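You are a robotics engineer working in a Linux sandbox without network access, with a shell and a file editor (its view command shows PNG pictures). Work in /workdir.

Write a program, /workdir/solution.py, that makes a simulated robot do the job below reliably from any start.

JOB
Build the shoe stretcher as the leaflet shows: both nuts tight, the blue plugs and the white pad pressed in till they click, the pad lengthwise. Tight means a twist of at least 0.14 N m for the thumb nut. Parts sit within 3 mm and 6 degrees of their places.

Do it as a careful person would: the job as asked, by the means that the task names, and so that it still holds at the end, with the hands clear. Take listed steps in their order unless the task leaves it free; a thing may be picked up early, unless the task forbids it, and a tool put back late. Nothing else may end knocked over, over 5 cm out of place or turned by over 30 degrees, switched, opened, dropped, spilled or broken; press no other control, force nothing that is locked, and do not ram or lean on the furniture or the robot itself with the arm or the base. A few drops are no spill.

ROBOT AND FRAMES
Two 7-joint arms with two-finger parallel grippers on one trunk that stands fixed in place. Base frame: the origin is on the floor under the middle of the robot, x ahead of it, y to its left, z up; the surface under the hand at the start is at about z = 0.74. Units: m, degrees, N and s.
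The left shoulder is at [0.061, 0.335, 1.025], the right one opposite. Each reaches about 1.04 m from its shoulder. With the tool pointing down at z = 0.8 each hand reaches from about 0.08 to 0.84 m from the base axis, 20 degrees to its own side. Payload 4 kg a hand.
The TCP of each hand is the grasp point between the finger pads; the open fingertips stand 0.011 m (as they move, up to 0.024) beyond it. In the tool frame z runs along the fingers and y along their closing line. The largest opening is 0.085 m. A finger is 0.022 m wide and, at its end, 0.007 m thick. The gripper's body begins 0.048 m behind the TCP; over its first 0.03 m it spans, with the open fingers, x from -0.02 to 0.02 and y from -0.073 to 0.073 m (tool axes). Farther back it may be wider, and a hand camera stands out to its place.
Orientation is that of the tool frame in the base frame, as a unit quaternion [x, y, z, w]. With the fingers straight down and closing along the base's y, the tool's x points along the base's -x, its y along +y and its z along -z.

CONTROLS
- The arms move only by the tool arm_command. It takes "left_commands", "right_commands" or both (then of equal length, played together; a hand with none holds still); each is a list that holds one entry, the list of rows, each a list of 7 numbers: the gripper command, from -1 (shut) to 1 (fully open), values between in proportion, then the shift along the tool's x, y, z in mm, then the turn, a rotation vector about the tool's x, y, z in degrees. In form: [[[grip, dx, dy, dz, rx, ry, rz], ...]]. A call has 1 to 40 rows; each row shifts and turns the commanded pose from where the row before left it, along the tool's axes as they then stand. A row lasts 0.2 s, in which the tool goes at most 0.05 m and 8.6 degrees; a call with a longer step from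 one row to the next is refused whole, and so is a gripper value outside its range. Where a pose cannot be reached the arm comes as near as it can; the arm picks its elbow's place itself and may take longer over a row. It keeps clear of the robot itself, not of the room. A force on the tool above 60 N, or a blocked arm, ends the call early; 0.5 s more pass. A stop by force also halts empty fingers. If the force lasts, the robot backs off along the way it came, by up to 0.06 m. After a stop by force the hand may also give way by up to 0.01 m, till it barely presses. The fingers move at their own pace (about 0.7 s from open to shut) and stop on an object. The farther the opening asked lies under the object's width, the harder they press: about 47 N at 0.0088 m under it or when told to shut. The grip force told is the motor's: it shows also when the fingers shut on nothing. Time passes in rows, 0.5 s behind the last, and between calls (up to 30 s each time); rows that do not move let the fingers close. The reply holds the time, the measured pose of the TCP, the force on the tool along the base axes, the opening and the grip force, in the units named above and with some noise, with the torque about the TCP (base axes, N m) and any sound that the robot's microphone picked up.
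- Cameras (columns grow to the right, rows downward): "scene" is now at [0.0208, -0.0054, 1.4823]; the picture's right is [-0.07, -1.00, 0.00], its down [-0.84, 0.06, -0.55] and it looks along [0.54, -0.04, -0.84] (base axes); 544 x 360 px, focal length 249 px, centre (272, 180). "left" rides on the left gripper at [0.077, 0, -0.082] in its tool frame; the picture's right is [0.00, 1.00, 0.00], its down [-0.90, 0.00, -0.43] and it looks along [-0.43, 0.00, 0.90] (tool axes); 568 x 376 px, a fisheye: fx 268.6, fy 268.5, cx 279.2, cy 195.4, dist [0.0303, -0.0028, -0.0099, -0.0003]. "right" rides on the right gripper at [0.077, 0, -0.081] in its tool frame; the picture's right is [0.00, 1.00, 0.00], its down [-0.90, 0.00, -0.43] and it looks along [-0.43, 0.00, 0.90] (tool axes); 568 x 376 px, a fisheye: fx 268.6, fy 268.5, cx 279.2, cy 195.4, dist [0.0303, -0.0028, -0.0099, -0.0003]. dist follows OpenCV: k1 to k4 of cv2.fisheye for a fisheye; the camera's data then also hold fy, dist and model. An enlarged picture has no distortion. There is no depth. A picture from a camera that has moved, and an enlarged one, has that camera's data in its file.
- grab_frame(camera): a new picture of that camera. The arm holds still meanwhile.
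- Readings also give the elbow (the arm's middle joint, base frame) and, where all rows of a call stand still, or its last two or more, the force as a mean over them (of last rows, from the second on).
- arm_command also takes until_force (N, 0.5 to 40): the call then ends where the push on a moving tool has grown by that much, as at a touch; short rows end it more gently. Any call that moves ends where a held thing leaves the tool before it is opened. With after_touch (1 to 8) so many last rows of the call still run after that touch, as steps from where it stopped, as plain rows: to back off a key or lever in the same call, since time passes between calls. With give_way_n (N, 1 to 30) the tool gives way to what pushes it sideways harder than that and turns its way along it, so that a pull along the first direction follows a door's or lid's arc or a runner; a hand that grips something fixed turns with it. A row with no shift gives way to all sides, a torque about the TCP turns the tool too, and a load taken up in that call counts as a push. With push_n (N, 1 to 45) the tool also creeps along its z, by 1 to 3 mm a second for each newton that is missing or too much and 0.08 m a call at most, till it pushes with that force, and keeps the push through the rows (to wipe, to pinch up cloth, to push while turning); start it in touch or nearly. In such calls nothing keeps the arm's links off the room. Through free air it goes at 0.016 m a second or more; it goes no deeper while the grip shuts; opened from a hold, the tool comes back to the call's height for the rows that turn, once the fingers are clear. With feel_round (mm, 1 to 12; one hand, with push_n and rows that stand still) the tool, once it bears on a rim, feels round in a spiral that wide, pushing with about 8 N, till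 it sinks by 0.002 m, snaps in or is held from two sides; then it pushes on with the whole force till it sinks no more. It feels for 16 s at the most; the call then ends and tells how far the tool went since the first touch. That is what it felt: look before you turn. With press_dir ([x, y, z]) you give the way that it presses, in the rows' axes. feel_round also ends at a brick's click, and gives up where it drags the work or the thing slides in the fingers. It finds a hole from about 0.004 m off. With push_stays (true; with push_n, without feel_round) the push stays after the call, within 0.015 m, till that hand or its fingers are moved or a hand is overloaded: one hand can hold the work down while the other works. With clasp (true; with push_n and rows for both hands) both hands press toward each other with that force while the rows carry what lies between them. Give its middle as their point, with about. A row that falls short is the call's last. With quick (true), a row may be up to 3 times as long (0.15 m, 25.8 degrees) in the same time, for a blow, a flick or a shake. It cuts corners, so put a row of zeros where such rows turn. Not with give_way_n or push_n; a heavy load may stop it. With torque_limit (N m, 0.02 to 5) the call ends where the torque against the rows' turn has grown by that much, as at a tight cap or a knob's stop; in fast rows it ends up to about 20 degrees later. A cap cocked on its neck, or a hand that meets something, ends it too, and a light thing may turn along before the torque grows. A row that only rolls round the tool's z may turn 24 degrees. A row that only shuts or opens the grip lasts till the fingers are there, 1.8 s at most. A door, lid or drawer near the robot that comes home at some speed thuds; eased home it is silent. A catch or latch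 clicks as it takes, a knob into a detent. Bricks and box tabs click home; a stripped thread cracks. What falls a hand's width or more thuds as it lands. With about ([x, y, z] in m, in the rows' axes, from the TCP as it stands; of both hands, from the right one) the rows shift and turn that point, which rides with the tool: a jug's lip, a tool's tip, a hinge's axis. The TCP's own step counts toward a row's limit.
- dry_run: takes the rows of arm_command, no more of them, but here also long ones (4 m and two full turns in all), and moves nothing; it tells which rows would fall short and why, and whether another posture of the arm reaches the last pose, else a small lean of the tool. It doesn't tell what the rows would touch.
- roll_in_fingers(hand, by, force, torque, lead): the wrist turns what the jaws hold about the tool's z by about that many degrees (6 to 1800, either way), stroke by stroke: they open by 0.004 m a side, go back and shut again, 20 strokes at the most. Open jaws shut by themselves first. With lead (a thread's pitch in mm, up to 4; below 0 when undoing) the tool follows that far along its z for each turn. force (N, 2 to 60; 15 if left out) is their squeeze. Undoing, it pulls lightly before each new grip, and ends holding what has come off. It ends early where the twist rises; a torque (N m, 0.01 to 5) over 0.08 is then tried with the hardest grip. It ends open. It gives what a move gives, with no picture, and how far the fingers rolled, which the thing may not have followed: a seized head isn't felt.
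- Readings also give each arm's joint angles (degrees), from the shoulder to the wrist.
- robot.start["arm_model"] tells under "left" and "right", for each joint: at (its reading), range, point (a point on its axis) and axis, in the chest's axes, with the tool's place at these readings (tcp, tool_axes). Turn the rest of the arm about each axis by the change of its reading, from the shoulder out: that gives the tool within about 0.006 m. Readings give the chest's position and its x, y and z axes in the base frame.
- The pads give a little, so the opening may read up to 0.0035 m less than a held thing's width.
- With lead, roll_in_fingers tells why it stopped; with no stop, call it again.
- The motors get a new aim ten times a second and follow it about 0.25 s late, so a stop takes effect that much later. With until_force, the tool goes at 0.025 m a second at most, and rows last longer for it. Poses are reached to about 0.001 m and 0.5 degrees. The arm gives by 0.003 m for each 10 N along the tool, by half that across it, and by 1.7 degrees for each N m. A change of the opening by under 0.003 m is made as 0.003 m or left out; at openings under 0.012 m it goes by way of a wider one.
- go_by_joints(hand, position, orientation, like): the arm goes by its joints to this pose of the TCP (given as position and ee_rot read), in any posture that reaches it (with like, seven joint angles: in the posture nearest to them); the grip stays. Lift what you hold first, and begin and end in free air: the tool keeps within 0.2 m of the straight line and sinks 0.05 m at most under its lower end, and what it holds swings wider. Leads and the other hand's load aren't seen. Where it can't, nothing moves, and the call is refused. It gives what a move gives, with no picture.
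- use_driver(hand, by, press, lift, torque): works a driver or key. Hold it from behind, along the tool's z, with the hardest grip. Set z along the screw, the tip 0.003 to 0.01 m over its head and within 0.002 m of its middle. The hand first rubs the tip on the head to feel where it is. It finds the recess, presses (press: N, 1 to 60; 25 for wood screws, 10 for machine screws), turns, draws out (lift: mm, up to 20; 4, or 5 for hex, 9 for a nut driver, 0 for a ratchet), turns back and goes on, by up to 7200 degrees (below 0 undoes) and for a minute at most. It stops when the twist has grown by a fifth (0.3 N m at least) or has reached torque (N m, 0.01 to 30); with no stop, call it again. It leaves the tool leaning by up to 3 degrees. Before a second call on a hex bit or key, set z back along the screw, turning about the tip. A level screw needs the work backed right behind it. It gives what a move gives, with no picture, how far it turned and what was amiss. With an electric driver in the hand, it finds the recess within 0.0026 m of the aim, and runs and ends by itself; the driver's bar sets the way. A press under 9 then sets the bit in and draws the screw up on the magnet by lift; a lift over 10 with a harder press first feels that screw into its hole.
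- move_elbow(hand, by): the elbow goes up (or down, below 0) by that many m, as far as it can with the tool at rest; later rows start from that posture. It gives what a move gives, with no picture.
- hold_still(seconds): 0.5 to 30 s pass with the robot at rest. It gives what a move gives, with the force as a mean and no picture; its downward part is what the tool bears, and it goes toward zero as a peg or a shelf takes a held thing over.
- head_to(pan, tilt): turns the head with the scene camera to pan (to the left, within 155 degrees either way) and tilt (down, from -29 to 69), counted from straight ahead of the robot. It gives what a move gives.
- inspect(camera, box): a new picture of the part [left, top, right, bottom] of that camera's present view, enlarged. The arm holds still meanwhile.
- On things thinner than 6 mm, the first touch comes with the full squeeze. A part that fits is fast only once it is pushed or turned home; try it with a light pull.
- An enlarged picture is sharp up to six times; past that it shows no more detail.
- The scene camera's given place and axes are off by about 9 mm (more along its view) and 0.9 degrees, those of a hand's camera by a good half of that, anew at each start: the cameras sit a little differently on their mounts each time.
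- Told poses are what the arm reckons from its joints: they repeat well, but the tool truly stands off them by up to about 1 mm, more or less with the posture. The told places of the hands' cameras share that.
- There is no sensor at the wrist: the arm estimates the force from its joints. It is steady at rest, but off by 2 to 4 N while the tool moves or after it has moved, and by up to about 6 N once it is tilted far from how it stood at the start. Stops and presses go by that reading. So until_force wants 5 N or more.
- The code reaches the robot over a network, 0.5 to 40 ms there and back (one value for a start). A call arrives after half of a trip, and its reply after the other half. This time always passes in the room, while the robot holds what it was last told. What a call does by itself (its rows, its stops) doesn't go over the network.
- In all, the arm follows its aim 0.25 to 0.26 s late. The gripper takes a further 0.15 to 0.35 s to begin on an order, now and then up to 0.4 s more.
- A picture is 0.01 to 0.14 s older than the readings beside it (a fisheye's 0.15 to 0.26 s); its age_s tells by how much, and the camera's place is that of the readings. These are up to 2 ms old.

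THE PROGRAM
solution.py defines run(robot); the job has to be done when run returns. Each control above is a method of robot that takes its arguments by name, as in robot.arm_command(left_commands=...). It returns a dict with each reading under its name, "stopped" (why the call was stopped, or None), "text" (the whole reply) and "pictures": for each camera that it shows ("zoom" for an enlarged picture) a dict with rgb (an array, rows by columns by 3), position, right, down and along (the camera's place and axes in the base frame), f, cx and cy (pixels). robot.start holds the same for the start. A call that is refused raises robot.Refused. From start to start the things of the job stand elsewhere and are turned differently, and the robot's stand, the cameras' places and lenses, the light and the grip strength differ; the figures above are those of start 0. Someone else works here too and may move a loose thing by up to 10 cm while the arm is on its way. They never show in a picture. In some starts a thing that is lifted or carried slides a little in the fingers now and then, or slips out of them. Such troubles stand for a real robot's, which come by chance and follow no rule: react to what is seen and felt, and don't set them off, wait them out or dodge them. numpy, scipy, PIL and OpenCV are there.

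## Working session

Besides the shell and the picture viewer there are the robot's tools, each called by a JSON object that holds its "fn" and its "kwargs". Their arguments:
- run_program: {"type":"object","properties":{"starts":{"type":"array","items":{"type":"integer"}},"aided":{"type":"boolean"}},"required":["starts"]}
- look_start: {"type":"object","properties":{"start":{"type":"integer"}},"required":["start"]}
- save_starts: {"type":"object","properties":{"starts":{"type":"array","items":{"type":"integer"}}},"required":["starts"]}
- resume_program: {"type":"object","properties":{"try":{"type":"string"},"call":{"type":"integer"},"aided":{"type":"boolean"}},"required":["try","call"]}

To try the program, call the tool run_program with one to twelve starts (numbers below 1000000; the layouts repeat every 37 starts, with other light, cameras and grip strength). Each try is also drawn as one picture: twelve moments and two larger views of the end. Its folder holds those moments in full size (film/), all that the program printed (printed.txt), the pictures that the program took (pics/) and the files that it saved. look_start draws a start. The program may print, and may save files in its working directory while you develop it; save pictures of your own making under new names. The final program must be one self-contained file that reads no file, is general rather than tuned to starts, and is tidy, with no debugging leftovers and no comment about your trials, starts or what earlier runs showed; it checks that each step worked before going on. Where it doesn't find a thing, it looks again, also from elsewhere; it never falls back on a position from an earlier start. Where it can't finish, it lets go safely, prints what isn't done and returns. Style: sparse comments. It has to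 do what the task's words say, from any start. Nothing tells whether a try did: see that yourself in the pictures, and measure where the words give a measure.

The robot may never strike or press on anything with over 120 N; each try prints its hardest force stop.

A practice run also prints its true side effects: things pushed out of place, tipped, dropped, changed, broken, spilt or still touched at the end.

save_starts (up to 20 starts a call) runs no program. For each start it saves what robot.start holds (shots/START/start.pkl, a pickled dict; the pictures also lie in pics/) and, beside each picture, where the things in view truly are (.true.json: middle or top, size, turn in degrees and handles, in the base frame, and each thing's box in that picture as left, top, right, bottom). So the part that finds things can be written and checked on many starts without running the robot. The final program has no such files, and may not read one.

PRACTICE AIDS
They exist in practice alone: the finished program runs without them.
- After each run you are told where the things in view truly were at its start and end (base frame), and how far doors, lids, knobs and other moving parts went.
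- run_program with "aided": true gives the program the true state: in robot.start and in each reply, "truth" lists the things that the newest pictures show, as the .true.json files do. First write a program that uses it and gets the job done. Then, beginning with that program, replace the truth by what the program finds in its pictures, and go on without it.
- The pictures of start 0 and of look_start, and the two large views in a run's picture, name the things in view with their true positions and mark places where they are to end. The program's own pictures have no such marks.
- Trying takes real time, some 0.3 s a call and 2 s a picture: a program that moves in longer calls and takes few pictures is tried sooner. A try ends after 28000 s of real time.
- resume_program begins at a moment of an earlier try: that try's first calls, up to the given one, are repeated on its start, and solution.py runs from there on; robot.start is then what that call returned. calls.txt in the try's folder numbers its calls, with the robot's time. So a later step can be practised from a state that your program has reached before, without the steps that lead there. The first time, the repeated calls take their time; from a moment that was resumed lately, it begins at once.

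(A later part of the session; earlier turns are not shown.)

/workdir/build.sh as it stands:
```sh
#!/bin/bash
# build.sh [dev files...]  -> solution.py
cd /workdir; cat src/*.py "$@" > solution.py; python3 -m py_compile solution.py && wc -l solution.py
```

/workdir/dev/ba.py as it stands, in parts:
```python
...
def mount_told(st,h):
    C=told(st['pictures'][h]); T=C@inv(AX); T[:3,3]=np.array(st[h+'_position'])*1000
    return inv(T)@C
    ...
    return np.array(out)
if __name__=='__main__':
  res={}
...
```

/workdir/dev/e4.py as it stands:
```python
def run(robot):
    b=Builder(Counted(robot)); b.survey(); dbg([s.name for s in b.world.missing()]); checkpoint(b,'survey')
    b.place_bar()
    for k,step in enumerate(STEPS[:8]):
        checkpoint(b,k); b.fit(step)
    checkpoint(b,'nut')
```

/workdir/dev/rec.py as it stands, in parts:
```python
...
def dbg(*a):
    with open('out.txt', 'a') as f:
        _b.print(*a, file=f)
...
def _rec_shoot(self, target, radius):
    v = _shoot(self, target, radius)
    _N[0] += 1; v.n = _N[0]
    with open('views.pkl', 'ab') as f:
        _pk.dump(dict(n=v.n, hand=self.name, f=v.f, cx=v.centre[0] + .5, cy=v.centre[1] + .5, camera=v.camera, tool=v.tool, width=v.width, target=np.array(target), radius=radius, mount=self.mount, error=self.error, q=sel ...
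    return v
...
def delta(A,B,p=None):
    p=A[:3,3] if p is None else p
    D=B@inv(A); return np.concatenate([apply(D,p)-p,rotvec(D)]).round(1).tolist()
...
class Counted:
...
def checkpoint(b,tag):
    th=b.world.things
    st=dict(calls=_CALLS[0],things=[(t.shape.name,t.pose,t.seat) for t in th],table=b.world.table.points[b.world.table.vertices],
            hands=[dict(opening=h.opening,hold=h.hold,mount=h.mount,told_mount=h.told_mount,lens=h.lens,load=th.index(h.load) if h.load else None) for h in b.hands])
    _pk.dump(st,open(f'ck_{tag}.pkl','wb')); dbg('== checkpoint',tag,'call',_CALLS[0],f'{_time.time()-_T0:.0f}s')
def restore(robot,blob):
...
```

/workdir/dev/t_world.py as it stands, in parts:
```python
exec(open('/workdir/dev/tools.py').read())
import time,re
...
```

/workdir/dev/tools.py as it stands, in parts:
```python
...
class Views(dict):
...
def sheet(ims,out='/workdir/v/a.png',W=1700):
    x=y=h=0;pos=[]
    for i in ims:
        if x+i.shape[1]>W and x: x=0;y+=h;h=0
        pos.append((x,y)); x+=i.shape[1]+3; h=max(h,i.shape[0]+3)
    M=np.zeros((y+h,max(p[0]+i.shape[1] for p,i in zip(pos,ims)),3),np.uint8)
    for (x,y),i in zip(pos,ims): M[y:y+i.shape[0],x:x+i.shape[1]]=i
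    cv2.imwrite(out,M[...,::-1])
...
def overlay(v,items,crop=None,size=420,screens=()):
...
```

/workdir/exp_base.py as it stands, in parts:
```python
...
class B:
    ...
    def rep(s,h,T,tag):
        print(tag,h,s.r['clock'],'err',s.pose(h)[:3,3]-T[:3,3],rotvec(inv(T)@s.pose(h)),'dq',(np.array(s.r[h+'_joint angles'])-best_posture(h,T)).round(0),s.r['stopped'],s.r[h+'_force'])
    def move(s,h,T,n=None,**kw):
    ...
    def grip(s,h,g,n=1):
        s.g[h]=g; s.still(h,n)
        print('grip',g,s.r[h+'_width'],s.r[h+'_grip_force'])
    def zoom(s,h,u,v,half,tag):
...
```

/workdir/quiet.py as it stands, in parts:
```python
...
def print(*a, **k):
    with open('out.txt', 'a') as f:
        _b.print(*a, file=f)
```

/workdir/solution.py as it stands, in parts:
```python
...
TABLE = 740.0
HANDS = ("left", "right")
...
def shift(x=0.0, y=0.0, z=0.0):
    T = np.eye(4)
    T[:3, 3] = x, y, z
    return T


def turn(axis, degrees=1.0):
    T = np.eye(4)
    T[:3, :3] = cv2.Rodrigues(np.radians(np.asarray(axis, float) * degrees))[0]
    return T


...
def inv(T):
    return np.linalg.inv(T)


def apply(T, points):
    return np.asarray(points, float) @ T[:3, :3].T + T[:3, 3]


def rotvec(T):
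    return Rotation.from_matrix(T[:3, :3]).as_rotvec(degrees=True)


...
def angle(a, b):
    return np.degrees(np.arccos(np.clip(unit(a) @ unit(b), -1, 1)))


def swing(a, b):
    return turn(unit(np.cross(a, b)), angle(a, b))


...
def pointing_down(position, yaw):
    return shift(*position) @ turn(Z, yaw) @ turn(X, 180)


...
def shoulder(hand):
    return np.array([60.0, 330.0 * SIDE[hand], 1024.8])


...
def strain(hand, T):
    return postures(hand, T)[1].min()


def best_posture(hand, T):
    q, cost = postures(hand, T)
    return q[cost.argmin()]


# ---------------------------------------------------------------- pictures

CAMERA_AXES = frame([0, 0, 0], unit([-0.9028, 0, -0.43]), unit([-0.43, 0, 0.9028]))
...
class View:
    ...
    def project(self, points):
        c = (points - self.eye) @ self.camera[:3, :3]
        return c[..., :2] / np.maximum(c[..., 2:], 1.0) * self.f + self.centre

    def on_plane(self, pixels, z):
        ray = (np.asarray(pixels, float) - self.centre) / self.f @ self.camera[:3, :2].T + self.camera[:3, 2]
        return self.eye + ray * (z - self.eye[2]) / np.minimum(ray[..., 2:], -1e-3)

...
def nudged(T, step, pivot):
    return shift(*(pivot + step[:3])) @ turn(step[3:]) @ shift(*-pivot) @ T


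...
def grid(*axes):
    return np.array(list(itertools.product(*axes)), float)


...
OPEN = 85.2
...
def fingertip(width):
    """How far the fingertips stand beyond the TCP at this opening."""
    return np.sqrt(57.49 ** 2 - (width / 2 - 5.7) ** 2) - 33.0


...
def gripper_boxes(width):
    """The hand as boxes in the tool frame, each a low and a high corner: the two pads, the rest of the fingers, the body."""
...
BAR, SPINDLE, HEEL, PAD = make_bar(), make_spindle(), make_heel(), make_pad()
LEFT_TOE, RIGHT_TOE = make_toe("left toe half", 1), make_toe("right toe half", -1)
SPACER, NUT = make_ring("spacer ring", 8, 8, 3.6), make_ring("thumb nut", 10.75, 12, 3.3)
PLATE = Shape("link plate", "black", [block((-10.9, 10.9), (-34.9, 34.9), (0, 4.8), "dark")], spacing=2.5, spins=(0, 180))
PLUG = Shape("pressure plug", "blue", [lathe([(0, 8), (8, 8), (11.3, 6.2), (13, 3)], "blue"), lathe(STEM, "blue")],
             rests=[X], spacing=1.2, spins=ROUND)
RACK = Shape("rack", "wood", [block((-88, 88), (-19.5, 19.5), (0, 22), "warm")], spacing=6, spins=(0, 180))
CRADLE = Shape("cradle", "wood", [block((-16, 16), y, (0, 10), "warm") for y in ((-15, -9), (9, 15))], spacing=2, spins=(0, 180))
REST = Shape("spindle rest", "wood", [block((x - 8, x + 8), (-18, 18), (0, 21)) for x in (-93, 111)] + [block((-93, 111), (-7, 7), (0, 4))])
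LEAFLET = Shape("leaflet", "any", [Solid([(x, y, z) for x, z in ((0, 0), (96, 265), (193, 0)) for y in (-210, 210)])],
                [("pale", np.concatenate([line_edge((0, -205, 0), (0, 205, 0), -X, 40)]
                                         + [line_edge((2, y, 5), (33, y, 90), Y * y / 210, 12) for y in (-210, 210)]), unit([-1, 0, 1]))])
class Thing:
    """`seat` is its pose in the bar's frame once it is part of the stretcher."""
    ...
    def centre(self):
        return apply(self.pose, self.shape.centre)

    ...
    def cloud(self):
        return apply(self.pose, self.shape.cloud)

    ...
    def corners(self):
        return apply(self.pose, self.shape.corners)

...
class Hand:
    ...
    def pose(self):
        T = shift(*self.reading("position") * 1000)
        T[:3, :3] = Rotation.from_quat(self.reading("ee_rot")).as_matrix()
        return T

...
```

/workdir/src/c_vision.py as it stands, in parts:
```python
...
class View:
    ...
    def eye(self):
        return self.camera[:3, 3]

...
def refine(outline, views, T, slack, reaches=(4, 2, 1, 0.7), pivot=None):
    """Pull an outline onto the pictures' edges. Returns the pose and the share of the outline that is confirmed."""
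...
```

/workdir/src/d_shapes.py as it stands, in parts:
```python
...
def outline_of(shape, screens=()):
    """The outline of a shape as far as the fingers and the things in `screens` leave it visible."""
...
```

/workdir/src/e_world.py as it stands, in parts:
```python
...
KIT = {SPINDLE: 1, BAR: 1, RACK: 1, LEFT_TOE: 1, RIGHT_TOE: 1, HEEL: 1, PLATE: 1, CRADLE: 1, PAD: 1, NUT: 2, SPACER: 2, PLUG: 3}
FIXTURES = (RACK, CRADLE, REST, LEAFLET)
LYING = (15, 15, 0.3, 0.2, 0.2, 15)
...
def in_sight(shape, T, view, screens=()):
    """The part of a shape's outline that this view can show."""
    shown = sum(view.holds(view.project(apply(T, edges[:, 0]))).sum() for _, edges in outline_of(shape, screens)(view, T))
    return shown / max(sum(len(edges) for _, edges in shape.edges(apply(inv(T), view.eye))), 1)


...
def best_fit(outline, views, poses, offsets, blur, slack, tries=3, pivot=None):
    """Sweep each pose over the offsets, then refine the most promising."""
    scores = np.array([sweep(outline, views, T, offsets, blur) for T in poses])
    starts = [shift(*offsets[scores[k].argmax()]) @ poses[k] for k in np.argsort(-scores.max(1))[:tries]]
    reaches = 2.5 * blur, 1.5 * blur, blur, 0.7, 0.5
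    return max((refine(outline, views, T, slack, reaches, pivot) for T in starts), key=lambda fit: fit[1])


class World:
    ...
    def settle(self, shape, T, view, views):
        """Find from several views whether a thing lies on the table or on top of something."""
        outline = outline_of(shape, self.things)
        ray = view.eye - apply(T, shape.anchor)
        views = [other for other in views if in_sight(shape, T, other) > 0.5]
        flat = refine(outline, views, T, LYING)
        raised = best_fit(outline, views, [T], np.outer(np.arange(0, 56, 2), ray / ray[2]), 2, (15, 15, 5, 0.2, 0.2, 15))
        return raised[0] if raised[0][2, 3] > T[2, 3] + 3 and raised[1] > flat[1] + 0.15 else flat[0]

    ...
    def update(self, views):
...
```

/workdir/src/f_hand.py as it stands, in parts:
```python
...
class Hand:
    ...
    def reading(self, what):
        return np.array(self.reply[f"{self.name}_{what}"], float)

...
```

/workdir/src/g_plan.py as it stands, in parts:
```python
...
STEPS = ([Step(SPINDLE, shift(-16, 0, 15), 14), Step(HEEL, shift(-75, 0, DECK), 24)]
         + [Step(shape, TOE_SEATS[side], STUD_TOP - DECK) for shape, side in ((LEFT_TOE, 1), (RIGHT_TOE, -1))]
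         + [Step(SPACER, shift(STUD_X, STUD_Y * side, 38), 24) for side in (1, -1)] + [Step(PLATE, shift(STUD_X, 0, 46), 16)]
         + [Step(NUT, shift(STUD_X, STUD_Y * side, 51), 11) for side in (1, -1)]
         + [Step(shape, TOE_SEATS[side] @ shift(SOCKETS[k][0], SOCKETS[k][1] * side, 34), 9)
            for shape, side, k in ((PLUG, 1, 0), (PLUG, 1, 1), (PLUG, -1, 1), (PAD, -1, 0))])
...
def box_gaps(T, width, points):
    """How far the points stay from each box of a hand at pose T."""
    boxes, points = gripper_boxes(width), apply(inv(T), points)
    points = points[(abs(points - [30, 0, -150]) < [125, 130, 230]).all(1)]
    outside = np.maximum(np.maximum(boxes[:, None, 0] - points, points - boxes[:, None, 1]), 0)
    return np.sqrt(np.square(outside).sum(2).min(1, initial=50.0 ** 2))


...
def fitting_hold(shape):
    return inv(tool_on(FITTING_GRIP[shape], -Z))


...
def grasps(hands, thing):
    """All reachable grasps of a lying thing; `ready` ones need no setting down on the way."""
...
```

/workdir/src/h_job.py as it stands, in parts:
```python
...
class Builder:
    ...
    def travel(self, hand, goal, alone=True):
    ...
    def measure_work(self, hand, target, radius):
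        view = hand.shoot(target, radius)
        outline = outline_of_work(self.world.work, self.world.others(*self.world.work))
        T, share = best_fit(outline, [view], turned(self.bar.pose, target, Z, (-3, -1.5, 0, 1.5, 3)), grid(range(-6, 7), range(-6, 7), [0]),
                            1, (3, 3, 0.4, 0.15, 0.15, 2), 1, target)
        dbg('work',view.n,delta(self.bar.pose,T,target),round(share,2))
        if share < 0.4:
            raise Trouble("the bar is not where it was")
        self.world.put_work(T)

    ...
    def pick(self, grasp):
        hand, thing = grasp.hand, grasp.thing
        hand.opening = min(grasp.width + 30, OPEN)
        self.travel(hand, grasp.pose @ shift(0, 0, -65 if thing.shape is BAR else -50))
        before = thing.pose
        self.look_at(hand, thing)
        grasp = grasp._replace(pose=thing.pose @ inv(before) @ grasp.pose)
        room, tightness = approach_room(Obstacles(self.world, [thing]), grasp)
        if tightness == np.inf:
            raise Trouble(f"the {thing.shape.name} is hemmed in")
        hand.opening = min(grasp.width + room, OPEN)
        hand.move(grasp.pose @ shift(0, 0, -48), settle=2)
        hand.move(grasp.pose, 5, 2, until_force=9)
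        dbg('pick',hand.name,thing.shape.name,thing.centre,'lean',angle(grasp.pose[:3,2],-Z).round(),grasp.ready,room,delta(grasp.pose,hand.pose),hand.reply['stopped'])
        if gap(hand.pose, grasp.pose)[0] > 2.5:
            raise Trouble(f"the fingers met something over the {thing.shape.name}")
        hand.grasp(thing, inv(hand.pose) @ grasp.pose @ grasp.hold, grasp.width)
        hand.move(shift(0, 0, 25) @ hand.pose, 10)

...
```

```bash
cd /workdir; sed -i 's/ error=self.error,//' dev/rec.py
cat > dev/mock.py <<'E'
"""Offline stand-in for the robot: kinematics, flat-shaded pictures, sticky grasps.  usage: mock.py SEED..."""
import sys,os,time,traceback,pickle
sys.path.insert(0,'/workdir'); os.chdir('/workdir'); from tr import things as true_things
SRC=open(os.environ.get('SOL','/workdir/solution.py')).read()
exec(compile(SRC,'/workdir/solution.py','exec'))
COL={BAR:(190,185,180),SPINDLE:(200,50,40),RACK:(170,120,70),REST:(170,120,70),CRADLE:(170,120,70),LEFT_TOE:(215,165,105),RIGHT_TOE:(215,165,105),HEEL:(215,165,105),
     PLATE:(50,48,45),PAD:(235,225,205),NUT:(160,120,20),SPACER:(175,170,165),PLUG:(30,70,150),LEAFLET:(225,215,190)}
def layout(seed):
    rng=np.random.default_rng(seed); th=[]
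    def put(shape,x,y,yaw,z=0):
        T=turn(Z,yaw)@shape.rests[0]; c=apply(T,shape.centre); return Thing(shape,shift(x-c[0],y-c[1],TABLE+z)@T)
    def free(t,m): return not th or cKDTree(np.concatenate([o.cloud[:,:2] for o in th])).query(t.cloud[::5,:2])[0].min()>m
    def scatter(shape,xr,yr,yaw,m=14):
        for _ in range(500):
            t=put(shape,rng.uniform(*xr),rng.uniform(*yr),rng.uniform(*yaw))
            if free(t,m) and t.corners[:,0].min()>near+25 and min(np.linalg.norm((t.centre-shoulder(h))[:2]) for h in HANDS)<870: th.append(t); return
        raise RuntimeError(shape.name)
    near=rng.choice([220,220,270,320])
    th.append(put(LEAFLET,rng.uniform(880,1020)+near-220,rng.uniform(-150,200),rng.uniform(-15,15)))
    s=put(SPINDLE,396+near,rng.choice([-50,0,50,100,150]),-90); th+=[s,Thing(REST,s.pose@shift(0,0,-20))]
    y0=s.centre[1]; th.append(put(RACK,near+405,y0-470,0)); th.append(put(CRADLE,near+465,y0+240,90))
    scatter(BAR,(335,620) if rng.random()<.85 else (700,800),(-170,130),(0,360))
    for t in (LEFT_TOE,RIGHT_TOE): scatter(t,(490,820),(-370,-120),(-130,-50))
    scatter(HEEL,(440,890),(-140,560),(0,360)); scatter(PLATE,(560,870),(140,460),(-35,35))
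    for t in (NUT,NUT,SPACER,SPACER): scatter(t,(340,920),(-60,650),(0,360))
    for t in (PAD,PLUG,PLUG,PLUG): scatter(t,(300,900),(-620,0),(0,360),8)
    return th,near
class Mock:
    class Refused(Exception): pass
    def __init__(s,seed):
        s.things,s.near=layout(seed); s.rng=np.random.default_rng(seed+1); s.n=0; s.rows=0; s.pics=0; s.notes=[]
        s.T={'left':pointing_down([446,113,1076],180),'right':pointing_down([553,-364,990],180)}; s.w={h:OPEN for h in HANDS}; s.held={h:None for h in HANDS}
        s.mount=shift(77,0,-82)@CAMERA_AXES; s.q={'left':np.r_[[0]*6,144.],'right':np.r_[[0]*6,-153.]}
        s.start=s.reply(); s.start['pictures']={h:dict(s.cam(h),rgb=np.zeros((376,568,3),np.uint8),f=268.6,cx=279.2,cy=195.4) for h in HANDS}
        s.drop=float(os.environ.get('DROP',0))
    def cam(s,h):
        C=s.T[h]@s.mount; return dict(position=C[:3,3]/1000,right=C[:3,0],down=C[:3,1],along=C[:3,2])
    def reply(s,stopped=None,text=''):
        r=dict(stopped=stopped,text=text,clock=s.rows*.2)
        for h in HANDS:
            r.update({h+'_position':s.T[h][:3,3]/1000,h+'_ee_rot':Rotation.from_matrix(s.T[h][:3,:3]).as_quat(),h+'_width':s.w[h]/1000,h+'_joint angles':s.q[h],h+'_force':[0,0,0],h+'_torque':[0,0,0],h+'_grip_force':30.0*bool(s.held[h])})
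        return r
    def note(s,m):
        if m not in s.notes: s.notes.append(m)
    def let_go(s,h):
        t,_=s.held[h]; s.held[h]=None
        if any(v and v[0] is t for v in s.held.values()): return
        bar=[o for o in s.things if o.shape is BAR][0]
        for st in STEPS:
            G=bar.pose@st.seat
            if st.shape is t.shape and np.linalg.norm((G-t.pose)[:2,3])<2 and t.pose[2,2]>.99: t.pose[:3,3]=G[:3,3]; t.seat=st.seat; return
        rest=min(t.shape.rests[-1 if t.shape is SPINDLE else 0:],key=lambda r:angle(r[2,:3],t.pose[2,:3]))
        t.pose=nudged(t.pose,np.append([0,0,0],rotvec(swing(t.pose[:3,:3]@rest[2,:3],Z))),t.centre); t.pose[2,3]=TABLE+rest[2,3]
        tree=cKDTree(np.concatenate([o.cloud[:,:2] for o in s.things if o is not t])); P=t.pose
        for k in range(300):
            if tree.query(t.cloud[::3,:2])[0].min()>3: break
            t.pose=shift(*s.rng.normal(0,3+k/2,2))@P
    def grip(s,h,w):
        if s.held[h]:
            if w>s.w[h]: s.let_go(h); s.w[h]=w
            return
        if w<s.w[h]:
            for t in s.things:
                if np.linalg.norm(t.centre-s.T[h][:3,3])>t.shape.radius+60: continue
                p=apply(inv(s.T[h]),t.cloud); tip=fingertip(w+9); p=p[(abs(p[:,0])<11)&(p[:,2]<tip)&(p[:,2]>tip-37)&(abs(p[:,1])<s.w[h]/2+1)]
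                if len(p) and np.ptp(p[:,1])>w:
                    s.w[h]=np.ptp(p[:,1]); s.held[h]=(t,shift(0,-(p[:,1].max()+p[:,1].min())/2)@inv(s.T[h])@t.pose)
                    H=s.held[h][1]; a=H[1,:3].copy()
                    if len(t.shape.spins)>2 and abs(a[2])<.5: a[2]=0
                    else: a=np.where(abs(a)==abs(a).max(),a,0)
                    s.held[h]=(t,nudged(H,np.append([0,0,0],rotvec(swing(H[:3,:3]@a,Y))),np.array([0,0,tip-6]))); return
        s.w[h]=min(w,OPEN) if w<84.9 else OPEN
    def arm_command(s,left_commands=None,right_commands=None,**o):
        s.n+=1; h='left' if left_commands else 'right'; rows=(left_commands or right_commands)[0]
        assert 0<len(rows)<=40
        for r in rows:
            s.rows+=1
            assert np.linalg.norm(r[1:4])<=50 and np.linalg.norm(r[4:])<=(8.6 if np.linalg.norm(r[1:6])>1e-6 else 24),r
            s.grip(h,42.5*(r[0]+1)); T=s.T[h]@shift(*r[1:4])@turn(r[4:])
            if strain(h,T)==np.inf and s.n>4: s.note(f'unreachable {h} call {s.n}')
            else: s.q[h]=best_posture(h,T)
            s.T[h]=T
            if s.held[h]: s.held[h][0].pose=T@s.held[h][1]
            for t in s.things:
                if not any(v and v[0] is t for v in s.held.values()) and np.linalg.norm(t.centre-T[:3,3])<t.shape.radius+250 and t.shape not in (PLUG,PAD) and box_gaps(T,s.w[h],t.cloud).min()<=0: s.note(f'hit {t.shape.name} call {s.n}')
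            if s.held[h] and np.linalg.norm(r[1:4])>5 and s.rng.random()<s.drop:
                s.note(f'dropped {s.held[h][0].shape.name}'); s.let_go(h); s.w[h]=42.5*(r[0]+1); return s.reply('the held thing left the tool')
        return s.reply(text='click' if o.get('push_n',0)>20 or o.get('until_force',0)>20 else '')
    def roll_in_fingers(s,hand,**o):
        s.n+=1
        if s.held[hand]: s.T[hand]=shift(0,0,-9)@s.T[hand]; s.let_go(hand)
        s.w[hand]=30; return s.reply(text=os.environ.get('ROLL','the twist rose, and held the torque asked'))
    def hold_still(s,**o): return s.reply()
    def go_by_joints(s,hand,position,orientation,like=None):
        s.T[hand]=shift(*np.array(position)*1000); s.T[hand][:3,:3]=Rotation.from_quat(orientation).as_matrix(); s.q[hand]=best_posture(hand,s.T[hand]); return s.reply()
    def inspect(s,camera,box):
        s.pics+=1
        a=np.tan((np.array(box).reshape(2,2)-[279.2,195.4])/268.6); f=568/(a[1]-a[0]).max(); c=284-f*a.mean(0)
        pic=dict(s.cam(camera),f=f,cx=c[0],cy=c[1],rgb=np.zeros((568,568,3),np.uint8)); v=View(pic,s.T[camera]@s.mount,s.T[camera],0); im=pic['rgb']; im[:]=(200,180,150)
        def fill(P,col):
            if ((P-v.eye)@v.camera[:3,2]).max()>5: cv2.fillConvexPoly(im,cv2.convexHull((np.clip(v.project(P),-3e4,3e4)*16).round().astype(np.int32)),col,cv2.LINE_8,4)
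        g=v.on_plane(np.stack(np.meshgrid(np.arange(568),np.arange(568)),-1),TABLE); im[(g[...,0]>s.near)&(abs(g[...,1])<700)]=(100,120,138)
        items=[]
        for t in s.things:
            for k,so in enumerate(t.shape.solids):
                col=COL[t.shape] if t.shape is not SPINDLE else (COL[SPINDLE],COL[NUT],COL[BAR],COL[NUT])[k]
                items.append((t.corners[:,2].min()+1e-3*k,apply(t.pose,so.corners),col))
            for tone,e,facing in t.shape.marks:
                if tone=='dark' and (v.eye-t.centre)@(t.pose[:3,:3]@facing)>0: items.append((t.corners[:,2].min()+.1,apply(t.pose,e[:,0]),(90,60,35) if len(e)==20 else (35,22,12)))
        for _,P,col in sorted(items,key=lambda i:i[0]): fill(P,col)
        for b in gripper_boxes(s.w[camera])[:10]: fill(apply(s.T[camera],grid(*b.T)),(30,28,26))
        pic['rgb']=np.clip(cv2.GaussianBlur(im,(0,0),.8)+s.rng.normal(0,1.5,(568,568,1)),0,255).astype(np.uint8)
        if os.environ.get('PICS'): cv2.imwrite(f'{s.pics:03d}.png',pic['rgb'][...,::-1])
        return dict(pictures=dict(zoom=pic))
Hand.find_mount=lambda self:True
if __name__=='__main__':
    for seed in map(int,sys.argv[1:]):
        d=f'/tmp/mock/{seed}'; os.system(f'rm -rf {d}; mkdir -p {d}'); os.chdir(d); m=Mock(seed); t=time.time()
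        try: run(m)
        except Exception: print(''.join(traceback.format_exc().splitlines(True)[-7:]))
        print(seed,f'{time.time()-t:.0f}s calls',m.n,'rows',m.rows,'pics',m.pics,'fitted',sum(t.seat is not None for t in m.things),m.notes[:8],flush=True)
E
./build.sh dev/rec.py dev/e4.py; python3 dev/mock.py 1; cut -c1-200 /tmp/mock/1/out.txt | tail -40
```

```text
1354 solution.py
1 18s calls 130 rows 1276 pics 41 fitted 7 ['hit stretcher spindle call 69', 'hit stretcher spindle call 70']
hold left toe half 21 kept [-0.0, 0.1, 0.1, -0.2, -0.0, -0.0] 0.98 slid [-0.1, 0.1, 0.2, -0.3, -0.0, -0.1] 0.98
work 22 [-0.5, -0.1, -0.1, -0.1, 0.0, 0.2] 0.9
fit left toe half [-0.0, 0.0, -1.0, -0.0, -0.0, 0.0] [0. 0. 0.] None ['']
== checkpoint 3 call 83 12s
confirm right toe half 23 [0.1, 0.2, -0.2, 0.2, -0.8, -0.0] 1.0
pick right right toe half [ 737.57 -299.77  757.26] lean 0.0 True 14 [-0.0, -0.0, 0.0, 0.0, 0.0, -0.0] None
hold right toe half 24 kept [-0.1, -0.1, 0.1, 0.4, -0.0, 0.0] 0.92 slid [-0.1, -0.1, 0.2, 0.5, 0.0, 0.0] 0.92
work 25 [1.6, 0.6, -0.6, 0.0, -0.0, -0.4] 0.84
fit right toe half [-0.0, 0.0, -1.0, -0.0, -0.0, 0.0] [0. 0. 0.] None ['']
== checkpoint 4 call 96 13s
confirm spacer ring 26 [-0.1, 0.2, -0.6, -0.0, 0.1, 0.0] 0.89
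pick left spacer ring [834.53 360.99 744.01] lean 20.0 False 14 [-0.0, -0.0, 0.0, -0.0, 0.0, -0.0] None
hold spacer ring 27 kept [-0.0, 0.0, 0.0, 0.0, 0.1, -0.0] 0.75 slid [6.5, 0.0, -6.1, -0.0, -8.6, -0.0] 0.8
confirm spacer ring 28 [0.0, 0.0, 0.5, -0.0, 0.0, -0.0] 0.76
pick left spacer ring [660.01 390.02 744.  ] lean 0.0 True 14 [-0.0, 0.0, -0.0, -0.0, 0.0, -0.0] None
hold spacer ring 29 kept [0.0, 0.0, 0.0, 0.0, 0.1, 0.0] 0.41 slid [0.0, 0.0, -0.1, 0.0, -0.8, -0.0] 0.41
work 30 [-0.5, -0.9, -0.8, -0.1, 0.0, 0.4] 0.93
fit spacer ring [-0.0, 0.0, -1.0, -0.0, 0.0, -0.0] [0. 0. 0.] None ['']
== checkpoint 5 call 121 14s
confirm spacer ring 31 [-0.2, 0.1, -0.6, -0.0, 0.1, 0.0] 1.0
pick right spacer ring [872.01 -31.89 743.99] lean 30.0 False 14 [0.0, 0.0, -0.0, 0.0, -0.0, -0.0] None
hold spacer ring 32 kept [0.0, 0.0, 0.0, -0.0, 0.0, -0.0] 0.89 slid [1.2, 0.0, -1.3, 0.1, -0.4, 0.0] 1.0
confirm spacer ring 33 [-0.0, 0.0, 0.5, 0.0, -0.0, -0.0] 0.76
pick right spacer ring [ 629.98 -149.99  743.98] lean 0.0 True 14 [0.0, 0.0, 0.0, 0.0, 0.0, 0.0] None
hold spacer ring 34 kept [-0.0, -0.0, 0.0, 0.0, 0.1, 0.0] 0.41 slid [-0.4, 0.0, 0.4, 0.0, -1.9, 0.0] 0.41
work 35 [0.2, 0.0, -0.4, -0.1, -0.0, -0.5] 0.73
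fit spacer ring [-0.0, 0.0, -1.0, 0.0, -0.0, -0.0] [0. 0. 0.] None ['']
== checkpoint 6 call 146 16s
confirm link plate 36 [0.1, -0.1, 0.3, 0.3, 0.3, -0.1] 1.0
pick left link plate [727.72 228.47 742.68] lean 0.0 True 14 [0.0, 0.0, 0.0, 0.0, 0.0, 0.0] None
hold link plate 37 kept [0.0, -0.0, -0.0, -0.0, 0.2, 0.0] 0.93 slid [0.1, -0.0, -0.1, -0.0, 0.3, 0.0] 0.91
work 38 [-0.5, -0.3, 0.1, -0.1, -0.1, 0.5] 0.65
fit link plate [-0.0, 0.0, -1.0, -0.0, 0.0, -0.0] [0. 0. 0.] None ['']
== checkpoint 7 call 160 17s
confirm thumb nut 39 [-0.0, 0.1, -0.1, -0.1, -0.0, 0.0] 0.76
pick left thumb nut [701.63 491.44 745.98] lean 0.0 True 14 [0.0, -0.0, 0.0, 0.0, -0.0, 0.0] None
hold thumb nut 40 kept [-0.0, 0.0, 0.0, -0.0, 0.1, -0.0] 0.75 slid [2.5, -0.0, -2.8, 0.0, 2.6, -0.0] 0.75
work 41 [0.1, 0.4, -0.1, -0.2, -0.1, -0.1] 0.93
fit thumb nut [-0.0, 0.0, -1.0, 0.0, -0.0, -0.0] [0. 0. 0.] None ['']
== checkpoint nut call 171 18s
```

```bash
cd /workdir; sed -i 's/^LYING = .*/LYING = (15, 15, 0.1, 0.02, 0.02, 15)/; s/(15, 15, 5, 0.2, 0.2, 15)/(15, 15, 5, 0.02, 0.02, 15)/' src/e_world.py; sed -i 's/(3, 3, 0.4, 0.15, 0.15, 2)/(3, 3, 0.1, 0.02, 0.02, 2)/' src/h_job.py; ./build.sh dev/rec.py dev/e4.py
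```

```text
1354 solution.py
```

{"fn": "run_program", "kwargs": {"starts": [0], "aided": true}}

```text
start 0: the program crashed; ended at 194 s after 104 calls; force stops 0; side effects: st right is still touched; picture: runs/013_start0/film.png
truly, at the start (base frame, m): stretcher bar middle [0.427, 0.01, 0.771], turned -33.0 degrees; stretcher spindle middle [0.616, 0.0, 0.76], turned -90.0 degrees; left toe half middle [0.661, -0.275, 0.757], turned -86.0 degrees; right toe half middle [0.499, -0.352, 0.757], turned -93.0 degrees; heel block middle [0.822, 0.349, 0.763], turned 174.0 degrees; link plate middle [0.769, 0.158, 0.742], turned 4.0 degrees; spacer ring middle [0.72, 0.289, 0.744], turned -63.0 degrees; spacer ring middle [0.406, 0.332, 0.744], turned -111.0 degrees; thumb nut middle [0.402, 0.406, 0.746], turned 115.0 degrees; thumb nut middle [0.56, 0.142, 0.746], turned 176.0 degrees; pressure plug middle [0.777, -0.454, 0.748], turned -48.0 degrees; pressure plug middle [0.572, -0.223, 0.748], turned -42.0 degrees; pressure plug middle [0.565, -0.364, 0.748], turned -120.0 degrees; instep pad middle [0.761, -0.145, 0.752], turned -87.0 degrees
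truly, at the end (base frame, m): stretcher bar middle [0.42, 0.073, 0.771], turned -70.0 degrees; stretcher spindle middle [0.415, 0.087, 0.755], turned -70.0 degrees; left toe half middle [0.491, -0.041, 0.799], turned -70.0 degrees; right toe half middle [0.441, -0.06, 0.833], turned -70.0 degrees; heel block middle [0.393, 0.146, 0.767], turned -70.0 degrees; link plate middle [0.769, 0.158, 0.742], turned 4.0 degrees; spacer ring middle [0.72, 0.289, 0.744], turned -63.0 degrees; spacer ring middle [0.406, 0.332, 0.744], turned -111.0 degrees; thumb nut middle [0.402, 0.406, 0.746], turned 115.0 degrees; thumb nut middle [0.56, 0.142, 0.746], turned 176.0 degrees; pressure plug middle [0.777, -0.454, 0.748], turned -48.0 degrees; pressure plug middle [0.572, -0.223, 0.748], turned -42.0 degrees; pressure plug middle [0.565, -0.364, 0.748], turned -120.0 degrees; instep pad middle [0.761, -0.145, 0.752], turned -87.0 degrees
Traceback (most recent call last):
  File "solution.py", line 1353, in run
    checkpoint(b,k); b.fit(step)
                     ~~~~~^^^^^^
  File "solution.py", line 1289, in fit
    self.measure_work(hand, apply(hand.pose, [25, 0, hand.pose[2, 3] - TABLE - 20]), 85)
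    ~~~~~~~~~~~~~~~~~^^^^^^^^^^^^^^^^^^^^^^^^^^^^^^^^^^^^^^^^^^^^^^^^^^^^^^^^^^^^^^^^^^^
  File "solution.py", line 1176, in measure_work
    raise Trouble("the bar is not where it was")
<run_path>.Trouble: the bar is not where it was
```

```bash
cd /workdir; cat > log.sh <<'E'
#!/bin/bash
# log.sh RUNDIR [grep pattern] : compact out.txt
grep -E "${2:-.}" $1/out.txt | sed -E 's/-0\.0([],])/0\1/g; s/\.0([],])/\1/g; s/, / /g; s/stretcher //; s/ +/ /g' | cut -c1-${W:-170}
E
chmod +x log.sh; ./log.sh runs/013_start0; cat > dev/show.py <<'E'
exec(open('/workdir/dev/tools.py').read())
V=Views(sys.argv[1]); size=int(os.environ.get('S',400))
sheet([overlay(V[int(n)],[],size=size) for n in sys.argv[2:]],W=1650)
E
python3 dev/show.py runs/013_start0 19 20 24 25 27 28 30 31
```

```text
[]
== checkpoint survey call 30 44s
site [420. 75.] -69.99999999999999
confirm bar 15 [-0.6 0.5 -0.2 0 0 0.3] 0.88
pick right bar [426.52 10.74 771.15] lean 0.0 False 14 [0.1 0.5 0.1 0.1 0.2 0.2] None
hold bar 16 kept [-1.3 0.6 0 0.9 -0.5 -0.9] 0.53 slid [0.2 0.6 -0.8 0.3 -5.2 -1.8] 1.0
confirm bar 17 [-0.3 -0.6 -1.2 0.1 0 -0.3] 0.83
== checkpoint 0 call 43 66s
confirm spindle 18 [0.9 1.3 -0.2 0 0 0] 0.94
pick left spindle [616.05 0.96 760.01] lean 0.0 True 14 [0 -0.9 0.1 -0.2 0.1 -0.2] None
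hold spindle 19 kept [0.4 0.1 0 -0.1 -0.5 0] 0.81 slid [0.6 0.1 -5.6 -0.2 -3.7 0] 0.94
work 20 [0.5 -1.1 0.1 0 0 0.1] 0.95
fit spindle [0.4 -0.1 5.3 0 -0.2 0.1] [ 0.5 -1.3 2.4] stop []
== checkpoint 1 call 57 85s
confirm heel block 21 [-0.5 0.1 -0.3 0 0 -0.2] 1.0
pick left heel block [820.93 347.68 763.04] lean 20.0 False 14 [-0.8 -0.4 0.1 0.1 0.1 0.1] None
hold heel block 22 kept [-0.7 0.2 -0.1 0 0.4 0.8] 0.96 slid [-0.4 0.1 -0.6 0.3 0.2 1.1] 0.96
confirm heel block 23 [-0.7 -1.2 -0.2 0.2 0.4 0.3] 0.97
pick left heel block [659.56 388.38 763.04] lean 0.0 True 14 [0.7 -0.1 0.3 0.1 0.2 0.1] None
hold heel block 24 kept [0.5 0.1 0 0 -0.1 0.6] 0.9 slid [0.5 0.1 0 0 -0.2 0.7] 0.9
work 25 [0.5 0 0 0 0 -0.5] 0.93
fit heel block [-0.1 -0.1 0.1 0 -0.1 0.2] [ 0.7 -0.4 6.3] None []
== checkpoint 2 call 81 123s
confirm left toe half 26 [-1 0.4 0 0 0 0] 0.72
pick right left toe half [ 660.37 -274.19 757.06] lean 0.0 True 14 [0.2 -0.2 -0.5 -0.3 0.1 0.1] None
hold left toe half 27 kept [-0.4 0.2 0 -0.1 -0.2 0.2] 0.74 slid [-0.5 0.2 0.1 -0.2 -0.3 0.2] 0.76
work 28 [-0.1 1.7 0 0 0 0.7] 0.81
fit left toe half [0.3 -1.9 38.9 0.1 -0.3 -0.4] [ 2. -3.2 1.3] stop []
== checkpoint 3 call 95 145s
confirm right toe half 29 [-1.1 0.5 -0.1 0 0 -0.1] 0.9
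pick right right toe half [ 498.79 -351.18 757.04] lean 0.0 True 14 [1 0.1 -0.5 0.2 -0.1 0.4] None
hold right toe half 30 kept [-0.6 0.9 0 0.3 -0.1 -0.1] 0.96 slid [-0.5 0.9 -0.1 -0.1 -0.5 -0.1] 0.95
work 31 [-1.9 0.8 0 0 0 -1.5] 0.27
```

View /workdir/v/a.png

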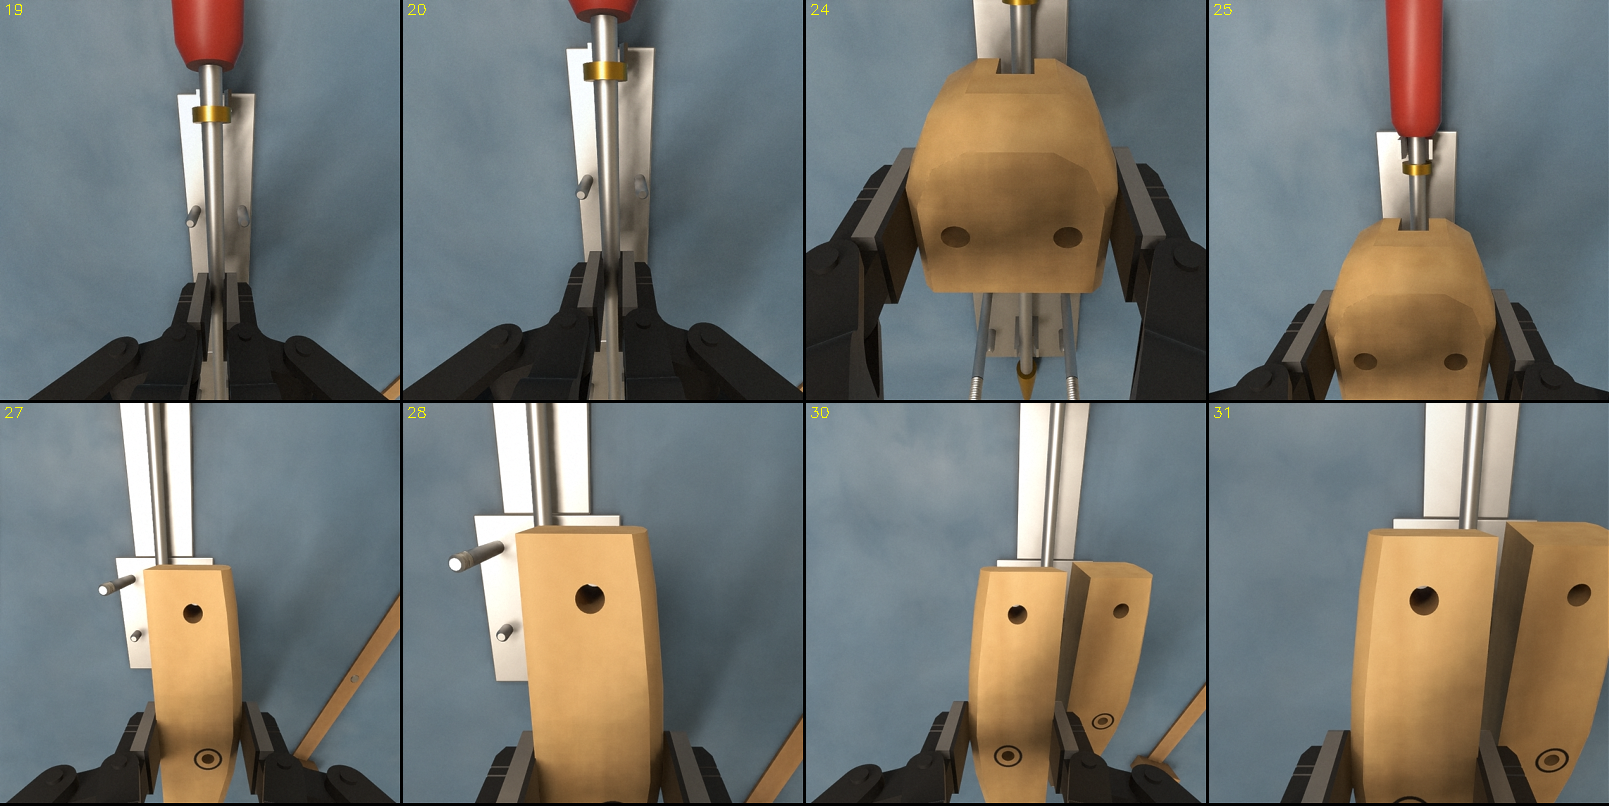

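```bash
cd /workdir; sed -n '1,12p;78,84p' runs/013_start0/calls.txt | cut -c1-110; wc -l runs/013_start0/calls.txt; grep -c inspect runs/013_start0/calls.txt; tail -2 runs/013_start0/calls.txt | cut -c1-100
```

```text
1 5.9 s arm_command
2 12.3 s arm_command
3 14.8 s arm_command
4 15.8 s arm_command
5 15.8 s inspect
6 15.8 s inspect
7 17.7 s arm_command
8 17.7 s inspect
9 19.2 s arm_command
10 19.5 s inspect
11 22.1 s arm_command
12 22.1 s inspect
78 144.8 s arm_command
79 148.3 s arm_command
80 150.0 s arm_command
81 151.3 s arm_command
82 156.3 s arm_command
83 161.4 s arm_command
84 161.4 s inspect
104 runs/013_start0/calls.txt
31
103 193.5 s inspect
104 193.6 s inspect
```

```bash
cd /workdir; cat > resume.sh <<'E'
#!/bin/bash
# resume.sh RUNDIR TAG body.py : body defines run(robot) and may use restore(Counted(robot),BLOB)
cd /workdir; echo "BLOB='$(base64 -w0 $1/ck_$2.pkl)'" > /tmp/blob.py; ./build.sh dev/rec.py /tmp/blob.py $3; grep "checkpoint $2 " $1/out.txt
E
chmod +x resume.sh
cat > dev/e5.py <<'E'
def run(robot):
    b=restore(Counted(robot),BLOB); L,R=b.hands
    T=b.bar.pose@shift(120,24,150)@turn(Y,180)
    b.travel(R,T)
    def raw(rows,**o):
        R.reply=robot.arm_command(right_commands=[[[1.0]+list(map(float,r))+[0,0,0] for r in rows]],**o)
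    T0=R.pose; cmd=np.zeros(3)
    dbg('arrived',delta(T,R.pose))
    for d,n,o in [((0,0,0),5,{}),((0,0,5),2,{}),((0,0,5),2,{}),((1,0,0),1,{}),((0,1,0),1,{}),((0,0,5),2,{}),((-1,-1,0),1,{}),((0,0,2),5,dict(until_force=8)),((0,0,2),5,dict(until_force=8)),((0,0,2),10,dict(until_force=8)),((0,0,-5),2,{}),((0,0,-5),2,{}),
                  ((0.5,0,0),1,{}),((0.5,0,0),1,{}),((0.5,0,0),1,{}),((0,0.5,0),1,{}),((0,0.5,0),1,{}),((0,0.5,0),1,{}),((0,-0.5,0),1,{}),((0,-0.5,0),1,{}),((0,-0.5,0),1,{}),((0,0,2),2,{}),((0,0,2),2,{})]:
        raw([d]*n,**o); cmd+=np.array(d)*n
        e=inv(T)@R.pose; dbg(d,n,bool(o),(e[:3,3]-cmd).round(1),rotvec(e).round(2),R.reading('force'))
E
./resume.sh runs/013_start0 2 dev/e5.py
```

```text
1361 solution.py
== checkpoint 2 call 81 123s
```

{"fn": "resume_program", "kwargs": {"try": "013_start0", "call": 81}}

```text
start 0: the program ran to its end; ended at 183 s after 25 calls; force stops 0; side effects: none; picture: runs/014_start0/film.png
truly, at the start (base frame, m): stretcher bar middle [0.427, 0.01, 0.771], turned -33.0 degrees; stretcher spindle middle [0.616, 0.0, 0.76], turned -90.0 degrees; left toe half middle [0.661, -0.275, 0.757], turned -86.0 degrees; right toe half middle [0.499, -0.352, 0.757], turned -93.0 degrees; heel block middle [0.822, 0.349, 0.763], turned 174.0 degrees; link plate middle [0.769, 0.158, 0.742], turned 4.0 degrees; spacer ring middle [0.72, 0.289, 0.744], turned -63.0 degrees; spacer ring middle [0.406, 0.332, 0.744], turned -111.0 degrees; thumb nut middle [0.402, 0.406, 0.746], turned 115.0 degrees; thumb nut middle [0.56, 0.142, 0.746], turned 176.0 degrees; pressure plug middle [0.777, -0.454, 0.748], turned -48.0 degrees; pressure plug middle [0.572, -0.223, 0.748], turned -42.0 degrees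; pressure plug middle [0.565, -0.364, 0.748], turned -120.0 degrees; instep pad middle [0.761, -0.145, 0.752], turned -87.0 degrees
truly, at the end (base frame, m): stretcher bar middle [0.42, 0.072, 0.771], turned -70.0 degrees; stretcher spindle middle [0.416, 0.086, 0.755], turned -70.0 degrees; left toe half middle [0.661, -0.275, 0.757], turned -86.0 degrees; right toe half middle [0.499, -0.352, 0.757], turned -93.0 degrees; heel block middle [0.394, 0.145, 0.767], turned -70.0 degrees; link plate middle [0.769, 0.158, 0.742], turned 4.0 degrees; spacer ring middle [0.72, 0.289, 0.744], turned -63.0 degrees; spacer ring middle [0.406, 0.332, 0.744], turned -111.0 degrees; thumb nut middle [0.402, 0.406, 0.746], turned 115.0 degrees; thumb nut middle [0.56, 0.142, 0.746], turned 176.0 degrees; pressure plug middle [0.777, -0.454, 0.748], turned -48.0 degrees; pressure plug middle [0.572, -0.223, 0.748], turned -42.0 degrees; pressure plug middle [0.565, -0.364, 0.748], turned -120.0 degrees; instep pad middle [0.761, -0.145, 0.752], turned -87.0 degrees
```

```bash
cd /workdir; ./log.sh $(ls -d runs/* | tail -1)
```

```text
arrived [0 0.2 0.1 0 0.2 0]
(0 0 0) 5 False [ 0.1 0.2 -0.1] [0.16 0.04 0.03] [0.3 0. 1.6]
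(0 0 5) 2 False [0.4 0.3 0.1] [0.16 0.04 0.03] [ 0.2 -0.8 2.2]
(0 0 5) 2 False [-0.1 -0.2 0.2] [0.16 0.04 0.03] [ 0.2 -0.1 0.7]
(1 0 0) 1 False [-0.2 0.2 -0.1] [0.16 0.04 0.03] [ 0.1 -0.4 0.6]
(0 1 0) 1 False [ 0. 0.6 -0. ] [0.16 0.04 0.03] [-0.7 -0.6 0.4]
(0 0 5) 2 False [-0.1 -0.3 0.6] [0.16 0.04 0.03] [ 0.7 -0.1 0.5]
(-1 -1 0) 1 False [0. 0.3 0.4] [0.16 0.04 0.03] [0.2 0.1 0.3]
(0 0 2) 5 True [-0.5 -0. 0.2] [0.16 0.04 0.03] [ 0.5 -0.3 0.7]
(0 0 2) 5 True [-0.3 0.2 0.4] [0.16 0.04 0.03] [-0.6 0. 1.1]
(0 0 2) 10 True [-0.8 0.1 -0. ] [0.16 0.04 0.03] [-0.4 -0.6 0.8]
(0 0 -5) 2 False [-0.3 0.3 -0.2] [0.06 0.1 0.03] [ 1.2 -1. 0. ]
(0 0 -5) 2 False [-0.4 -0.1 -0.4] [0.16 0.04 0.03] [-0.1 -1.2 -0.3]
(0.5 0 0) 1 False [ 0.2 0.6 -0.3] [0.16 0.04 0.03] [-0.5 -1.7 -0.1]
(0.5 0 0) 1 False [-0.4 0.5 -0.1] [0.16 0.04 0.03] [-0.6 -1.6 0. ]
(0.5 0 0) 1 False [ 0.7 -0.1 -0.3] [ 0.16 0.04 -0.07] [ 0.2 -2.1 0. ]
(0 0.5 0) 1 False [-0.2 0.1 -0.3] [0.16 0.04 0.03] [-0.1 -1.1 0.5]
(0 0.5 0) 1 False [-0.2 -0.5 -0.3] [0.16 0.04 0.03] [-0.1 -1.1 0.5]
(0 0.5 0) 1 False [-0.6 0.1 -0.3] [0.16 0.04 0.03] [ 0.1 -1. 0.3]
(0 -0.5 0) 1 False [ 0.1 -0.3 0.2] [0.16 0.04 0.03] [ 1. -1. 1.3]
(0 -0.5 0) 1 False [ 0. 0.3 -0. ] [0.16 0.04 0.03] [ 1.1 -1. 1.1]
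(0 -0.5 0) 1 False [-0.1 0.8 -0. ] [0.16 0.04 0.03] [ 1. -0.8 1.3]
(0 0 2) 2 False [-0.1 0.1 -0.2] [0.16 0.04 0.03] [ 0.8 -1.1 1.3]
(0 0 2) 2 False [ 0.1 -0. 0.4] [0.16 0.04 0.03] [ 1.5 -0.6 1.5]
```

```bash
cd /workdir; cat > /tmp/a.py <<'E'
exec(open('/workdir/dev/tools.py').read())
d='runs/013_start0'; V=Views(d); st=pickle.load(open(d+'/ck_survey.pkl','rb')); SH={s.name:s for s in (*KIT,*FIXTURES)}
TH=[Thing(SH[n],p) for n,p,_ in st['things'] if SH[n] in (BAR,HEEL,LEFT_TOE,RIGHT_TOE,PLATE,NUT,SPINDLE)]
def ba(ns,free):
    views=[V[n] for n in ns]; obs=[]
    for k,t in enumerate(TH):
        for v in views:
            if in_sight(t.shape,t.pose,v)>0.5:
                T,s=best_fit(outline_of(t.shape),[v],[t.pose],grid(range(-6,7),range(-6,7),[0]),1.2,LYING)
                if s>.65: obs.append((k,v,apply(inv(v.tool),apply(T,t.shape.centre)),t.centre[2]))
    from scipy.optimize import least_squares
    def res(x):
        p=np.zeros(7); p[free]=x; P={}
        for k,v,q,z in obs:
            M=v.tool@nudged(np.eye(4),p[:6],np.array([0,0,15.])); eye=apply(M,v.m['mount'][:3,3]); c=apply(inv(v.m['mount']),q)*[1,1,1+p[6]/100]; w=apply(M@v.m['mount'],c)
            P.setdefault(k,[]).append((eye+(w-eye)*(z-eye[2])/(w-eye)[2])[:2])
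        return np.concatenate([(np.array(a)-np.mean(a,0)).ravel() for a in P.values()])
    r=least_squares(res,np.zeros(len(free))); print(ns,len(obs),free,r.x.round(2),'rms',res(0*r.x).std().round(2),r.fun.std().round(2))
for ns in ([11,12,13,14],[11,12,13,14,15,26,29],[4,5,6,7],[4,5,6,7,18,21]):
    for free in ([3,4,5],[2,3,4,5],[2,3,4,5,6]): ba(ns,free)
for n in (4,11): print(V[n].m['mount'][:3,3],rotvec(inv(CAMERA_AXES)@V[n].m['mount']))
st=pickle.load(open(d+'/ck_3.pkl','rb')); B=[p for n,p,_ in st['things'] if n=='stretcher bar'][0]
v=V[28]; H=refine(outline_of(LEFT_TOE),[v],v.tool@fitting_hold(LEFT_TOE),(2,2,.2,1,1,1))[0]
v2=V[19]; S=refine(outline_of(SPINDLE),[v2],v2.tool@fitting_hold(SPINDLE),(2,2,.02,.02,.02,1))[0]
sheet([overlay(v,[(BAR,B),(LEFT_TOE,H)],size=800),overlay(v2,[(SPINDLE,S)],size=1100)[:450,350:800]])
E
python3 /tmp/a.py
```

```text
[11, 12, 13, 14] 12 [3, 4, 5] [ 0.11  0.02 -0.02] rms 0.31 0.28
[11, 12, 13, 14] 12 [2, 3, 4, 5] [ 0.16  0.12  0.04 -0.01] rms 0.31 0.28
[11, 12, 13, 14] 12 [2, 3, 4, 5, 6] [-104.13    0.05   -0.07   -0.04   21.62] rms 0.31 0.27
[11, 12, 13, 14, 15, 26, 29] 16 [3, 4, 5] [ 0.06 -0.15 -0.05] rms 0.45 0.3
[11, 12, 13, 14, 15, 26, 29] 16 [2, 3, 4, 5] [-0.03  0.06 -0.15 -0.05] rms 0.45 0.3
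[11, 12, 13, 14, 15, 26, 29] 16 [2, 3, 4, 5, 6] [-0.06  0.06 -0.15 -0.05  0.01] rms 0.45 0.3
[4, 5, 6, 7] 14 [3, 4, 5] [-0.15  0.04 -0.01] rms 0.29 0.22
[4, 5, 6, 7] 14 [2, 3, 4, 5] [ 0.38 -0.18  0.08 -0.04] rms 0.29 0.21
[4, 5, 6, 7] 14 [2, 3, 4, 5, 6] [22.13 -0.17  0.05 -0.03 -4.51] rms 0.29 0.19
[4, 5, 6, 7, 18, 21] 17 [3, 4, 5] [0.05 0.08 0.03] rms 0.42 0.38
[4, 5, 6, 7, 18, 21] 17 [2, 3, 4, 5] [-0.1   0.06  0.08  0.03] rms 0.42 0.37
[4, 5, 6, 7, 18, 21] 17 [2, 3, 4, 5, 6] [-1.03  0.04  0.11  0.02  0.24] rms 0.42 0.36
[ 73.02   5.5  -74.61] [0.54 0.11 0.29]
[ 75.51   0.48 -87.13] [-0.11  0.1  -0.07]
```

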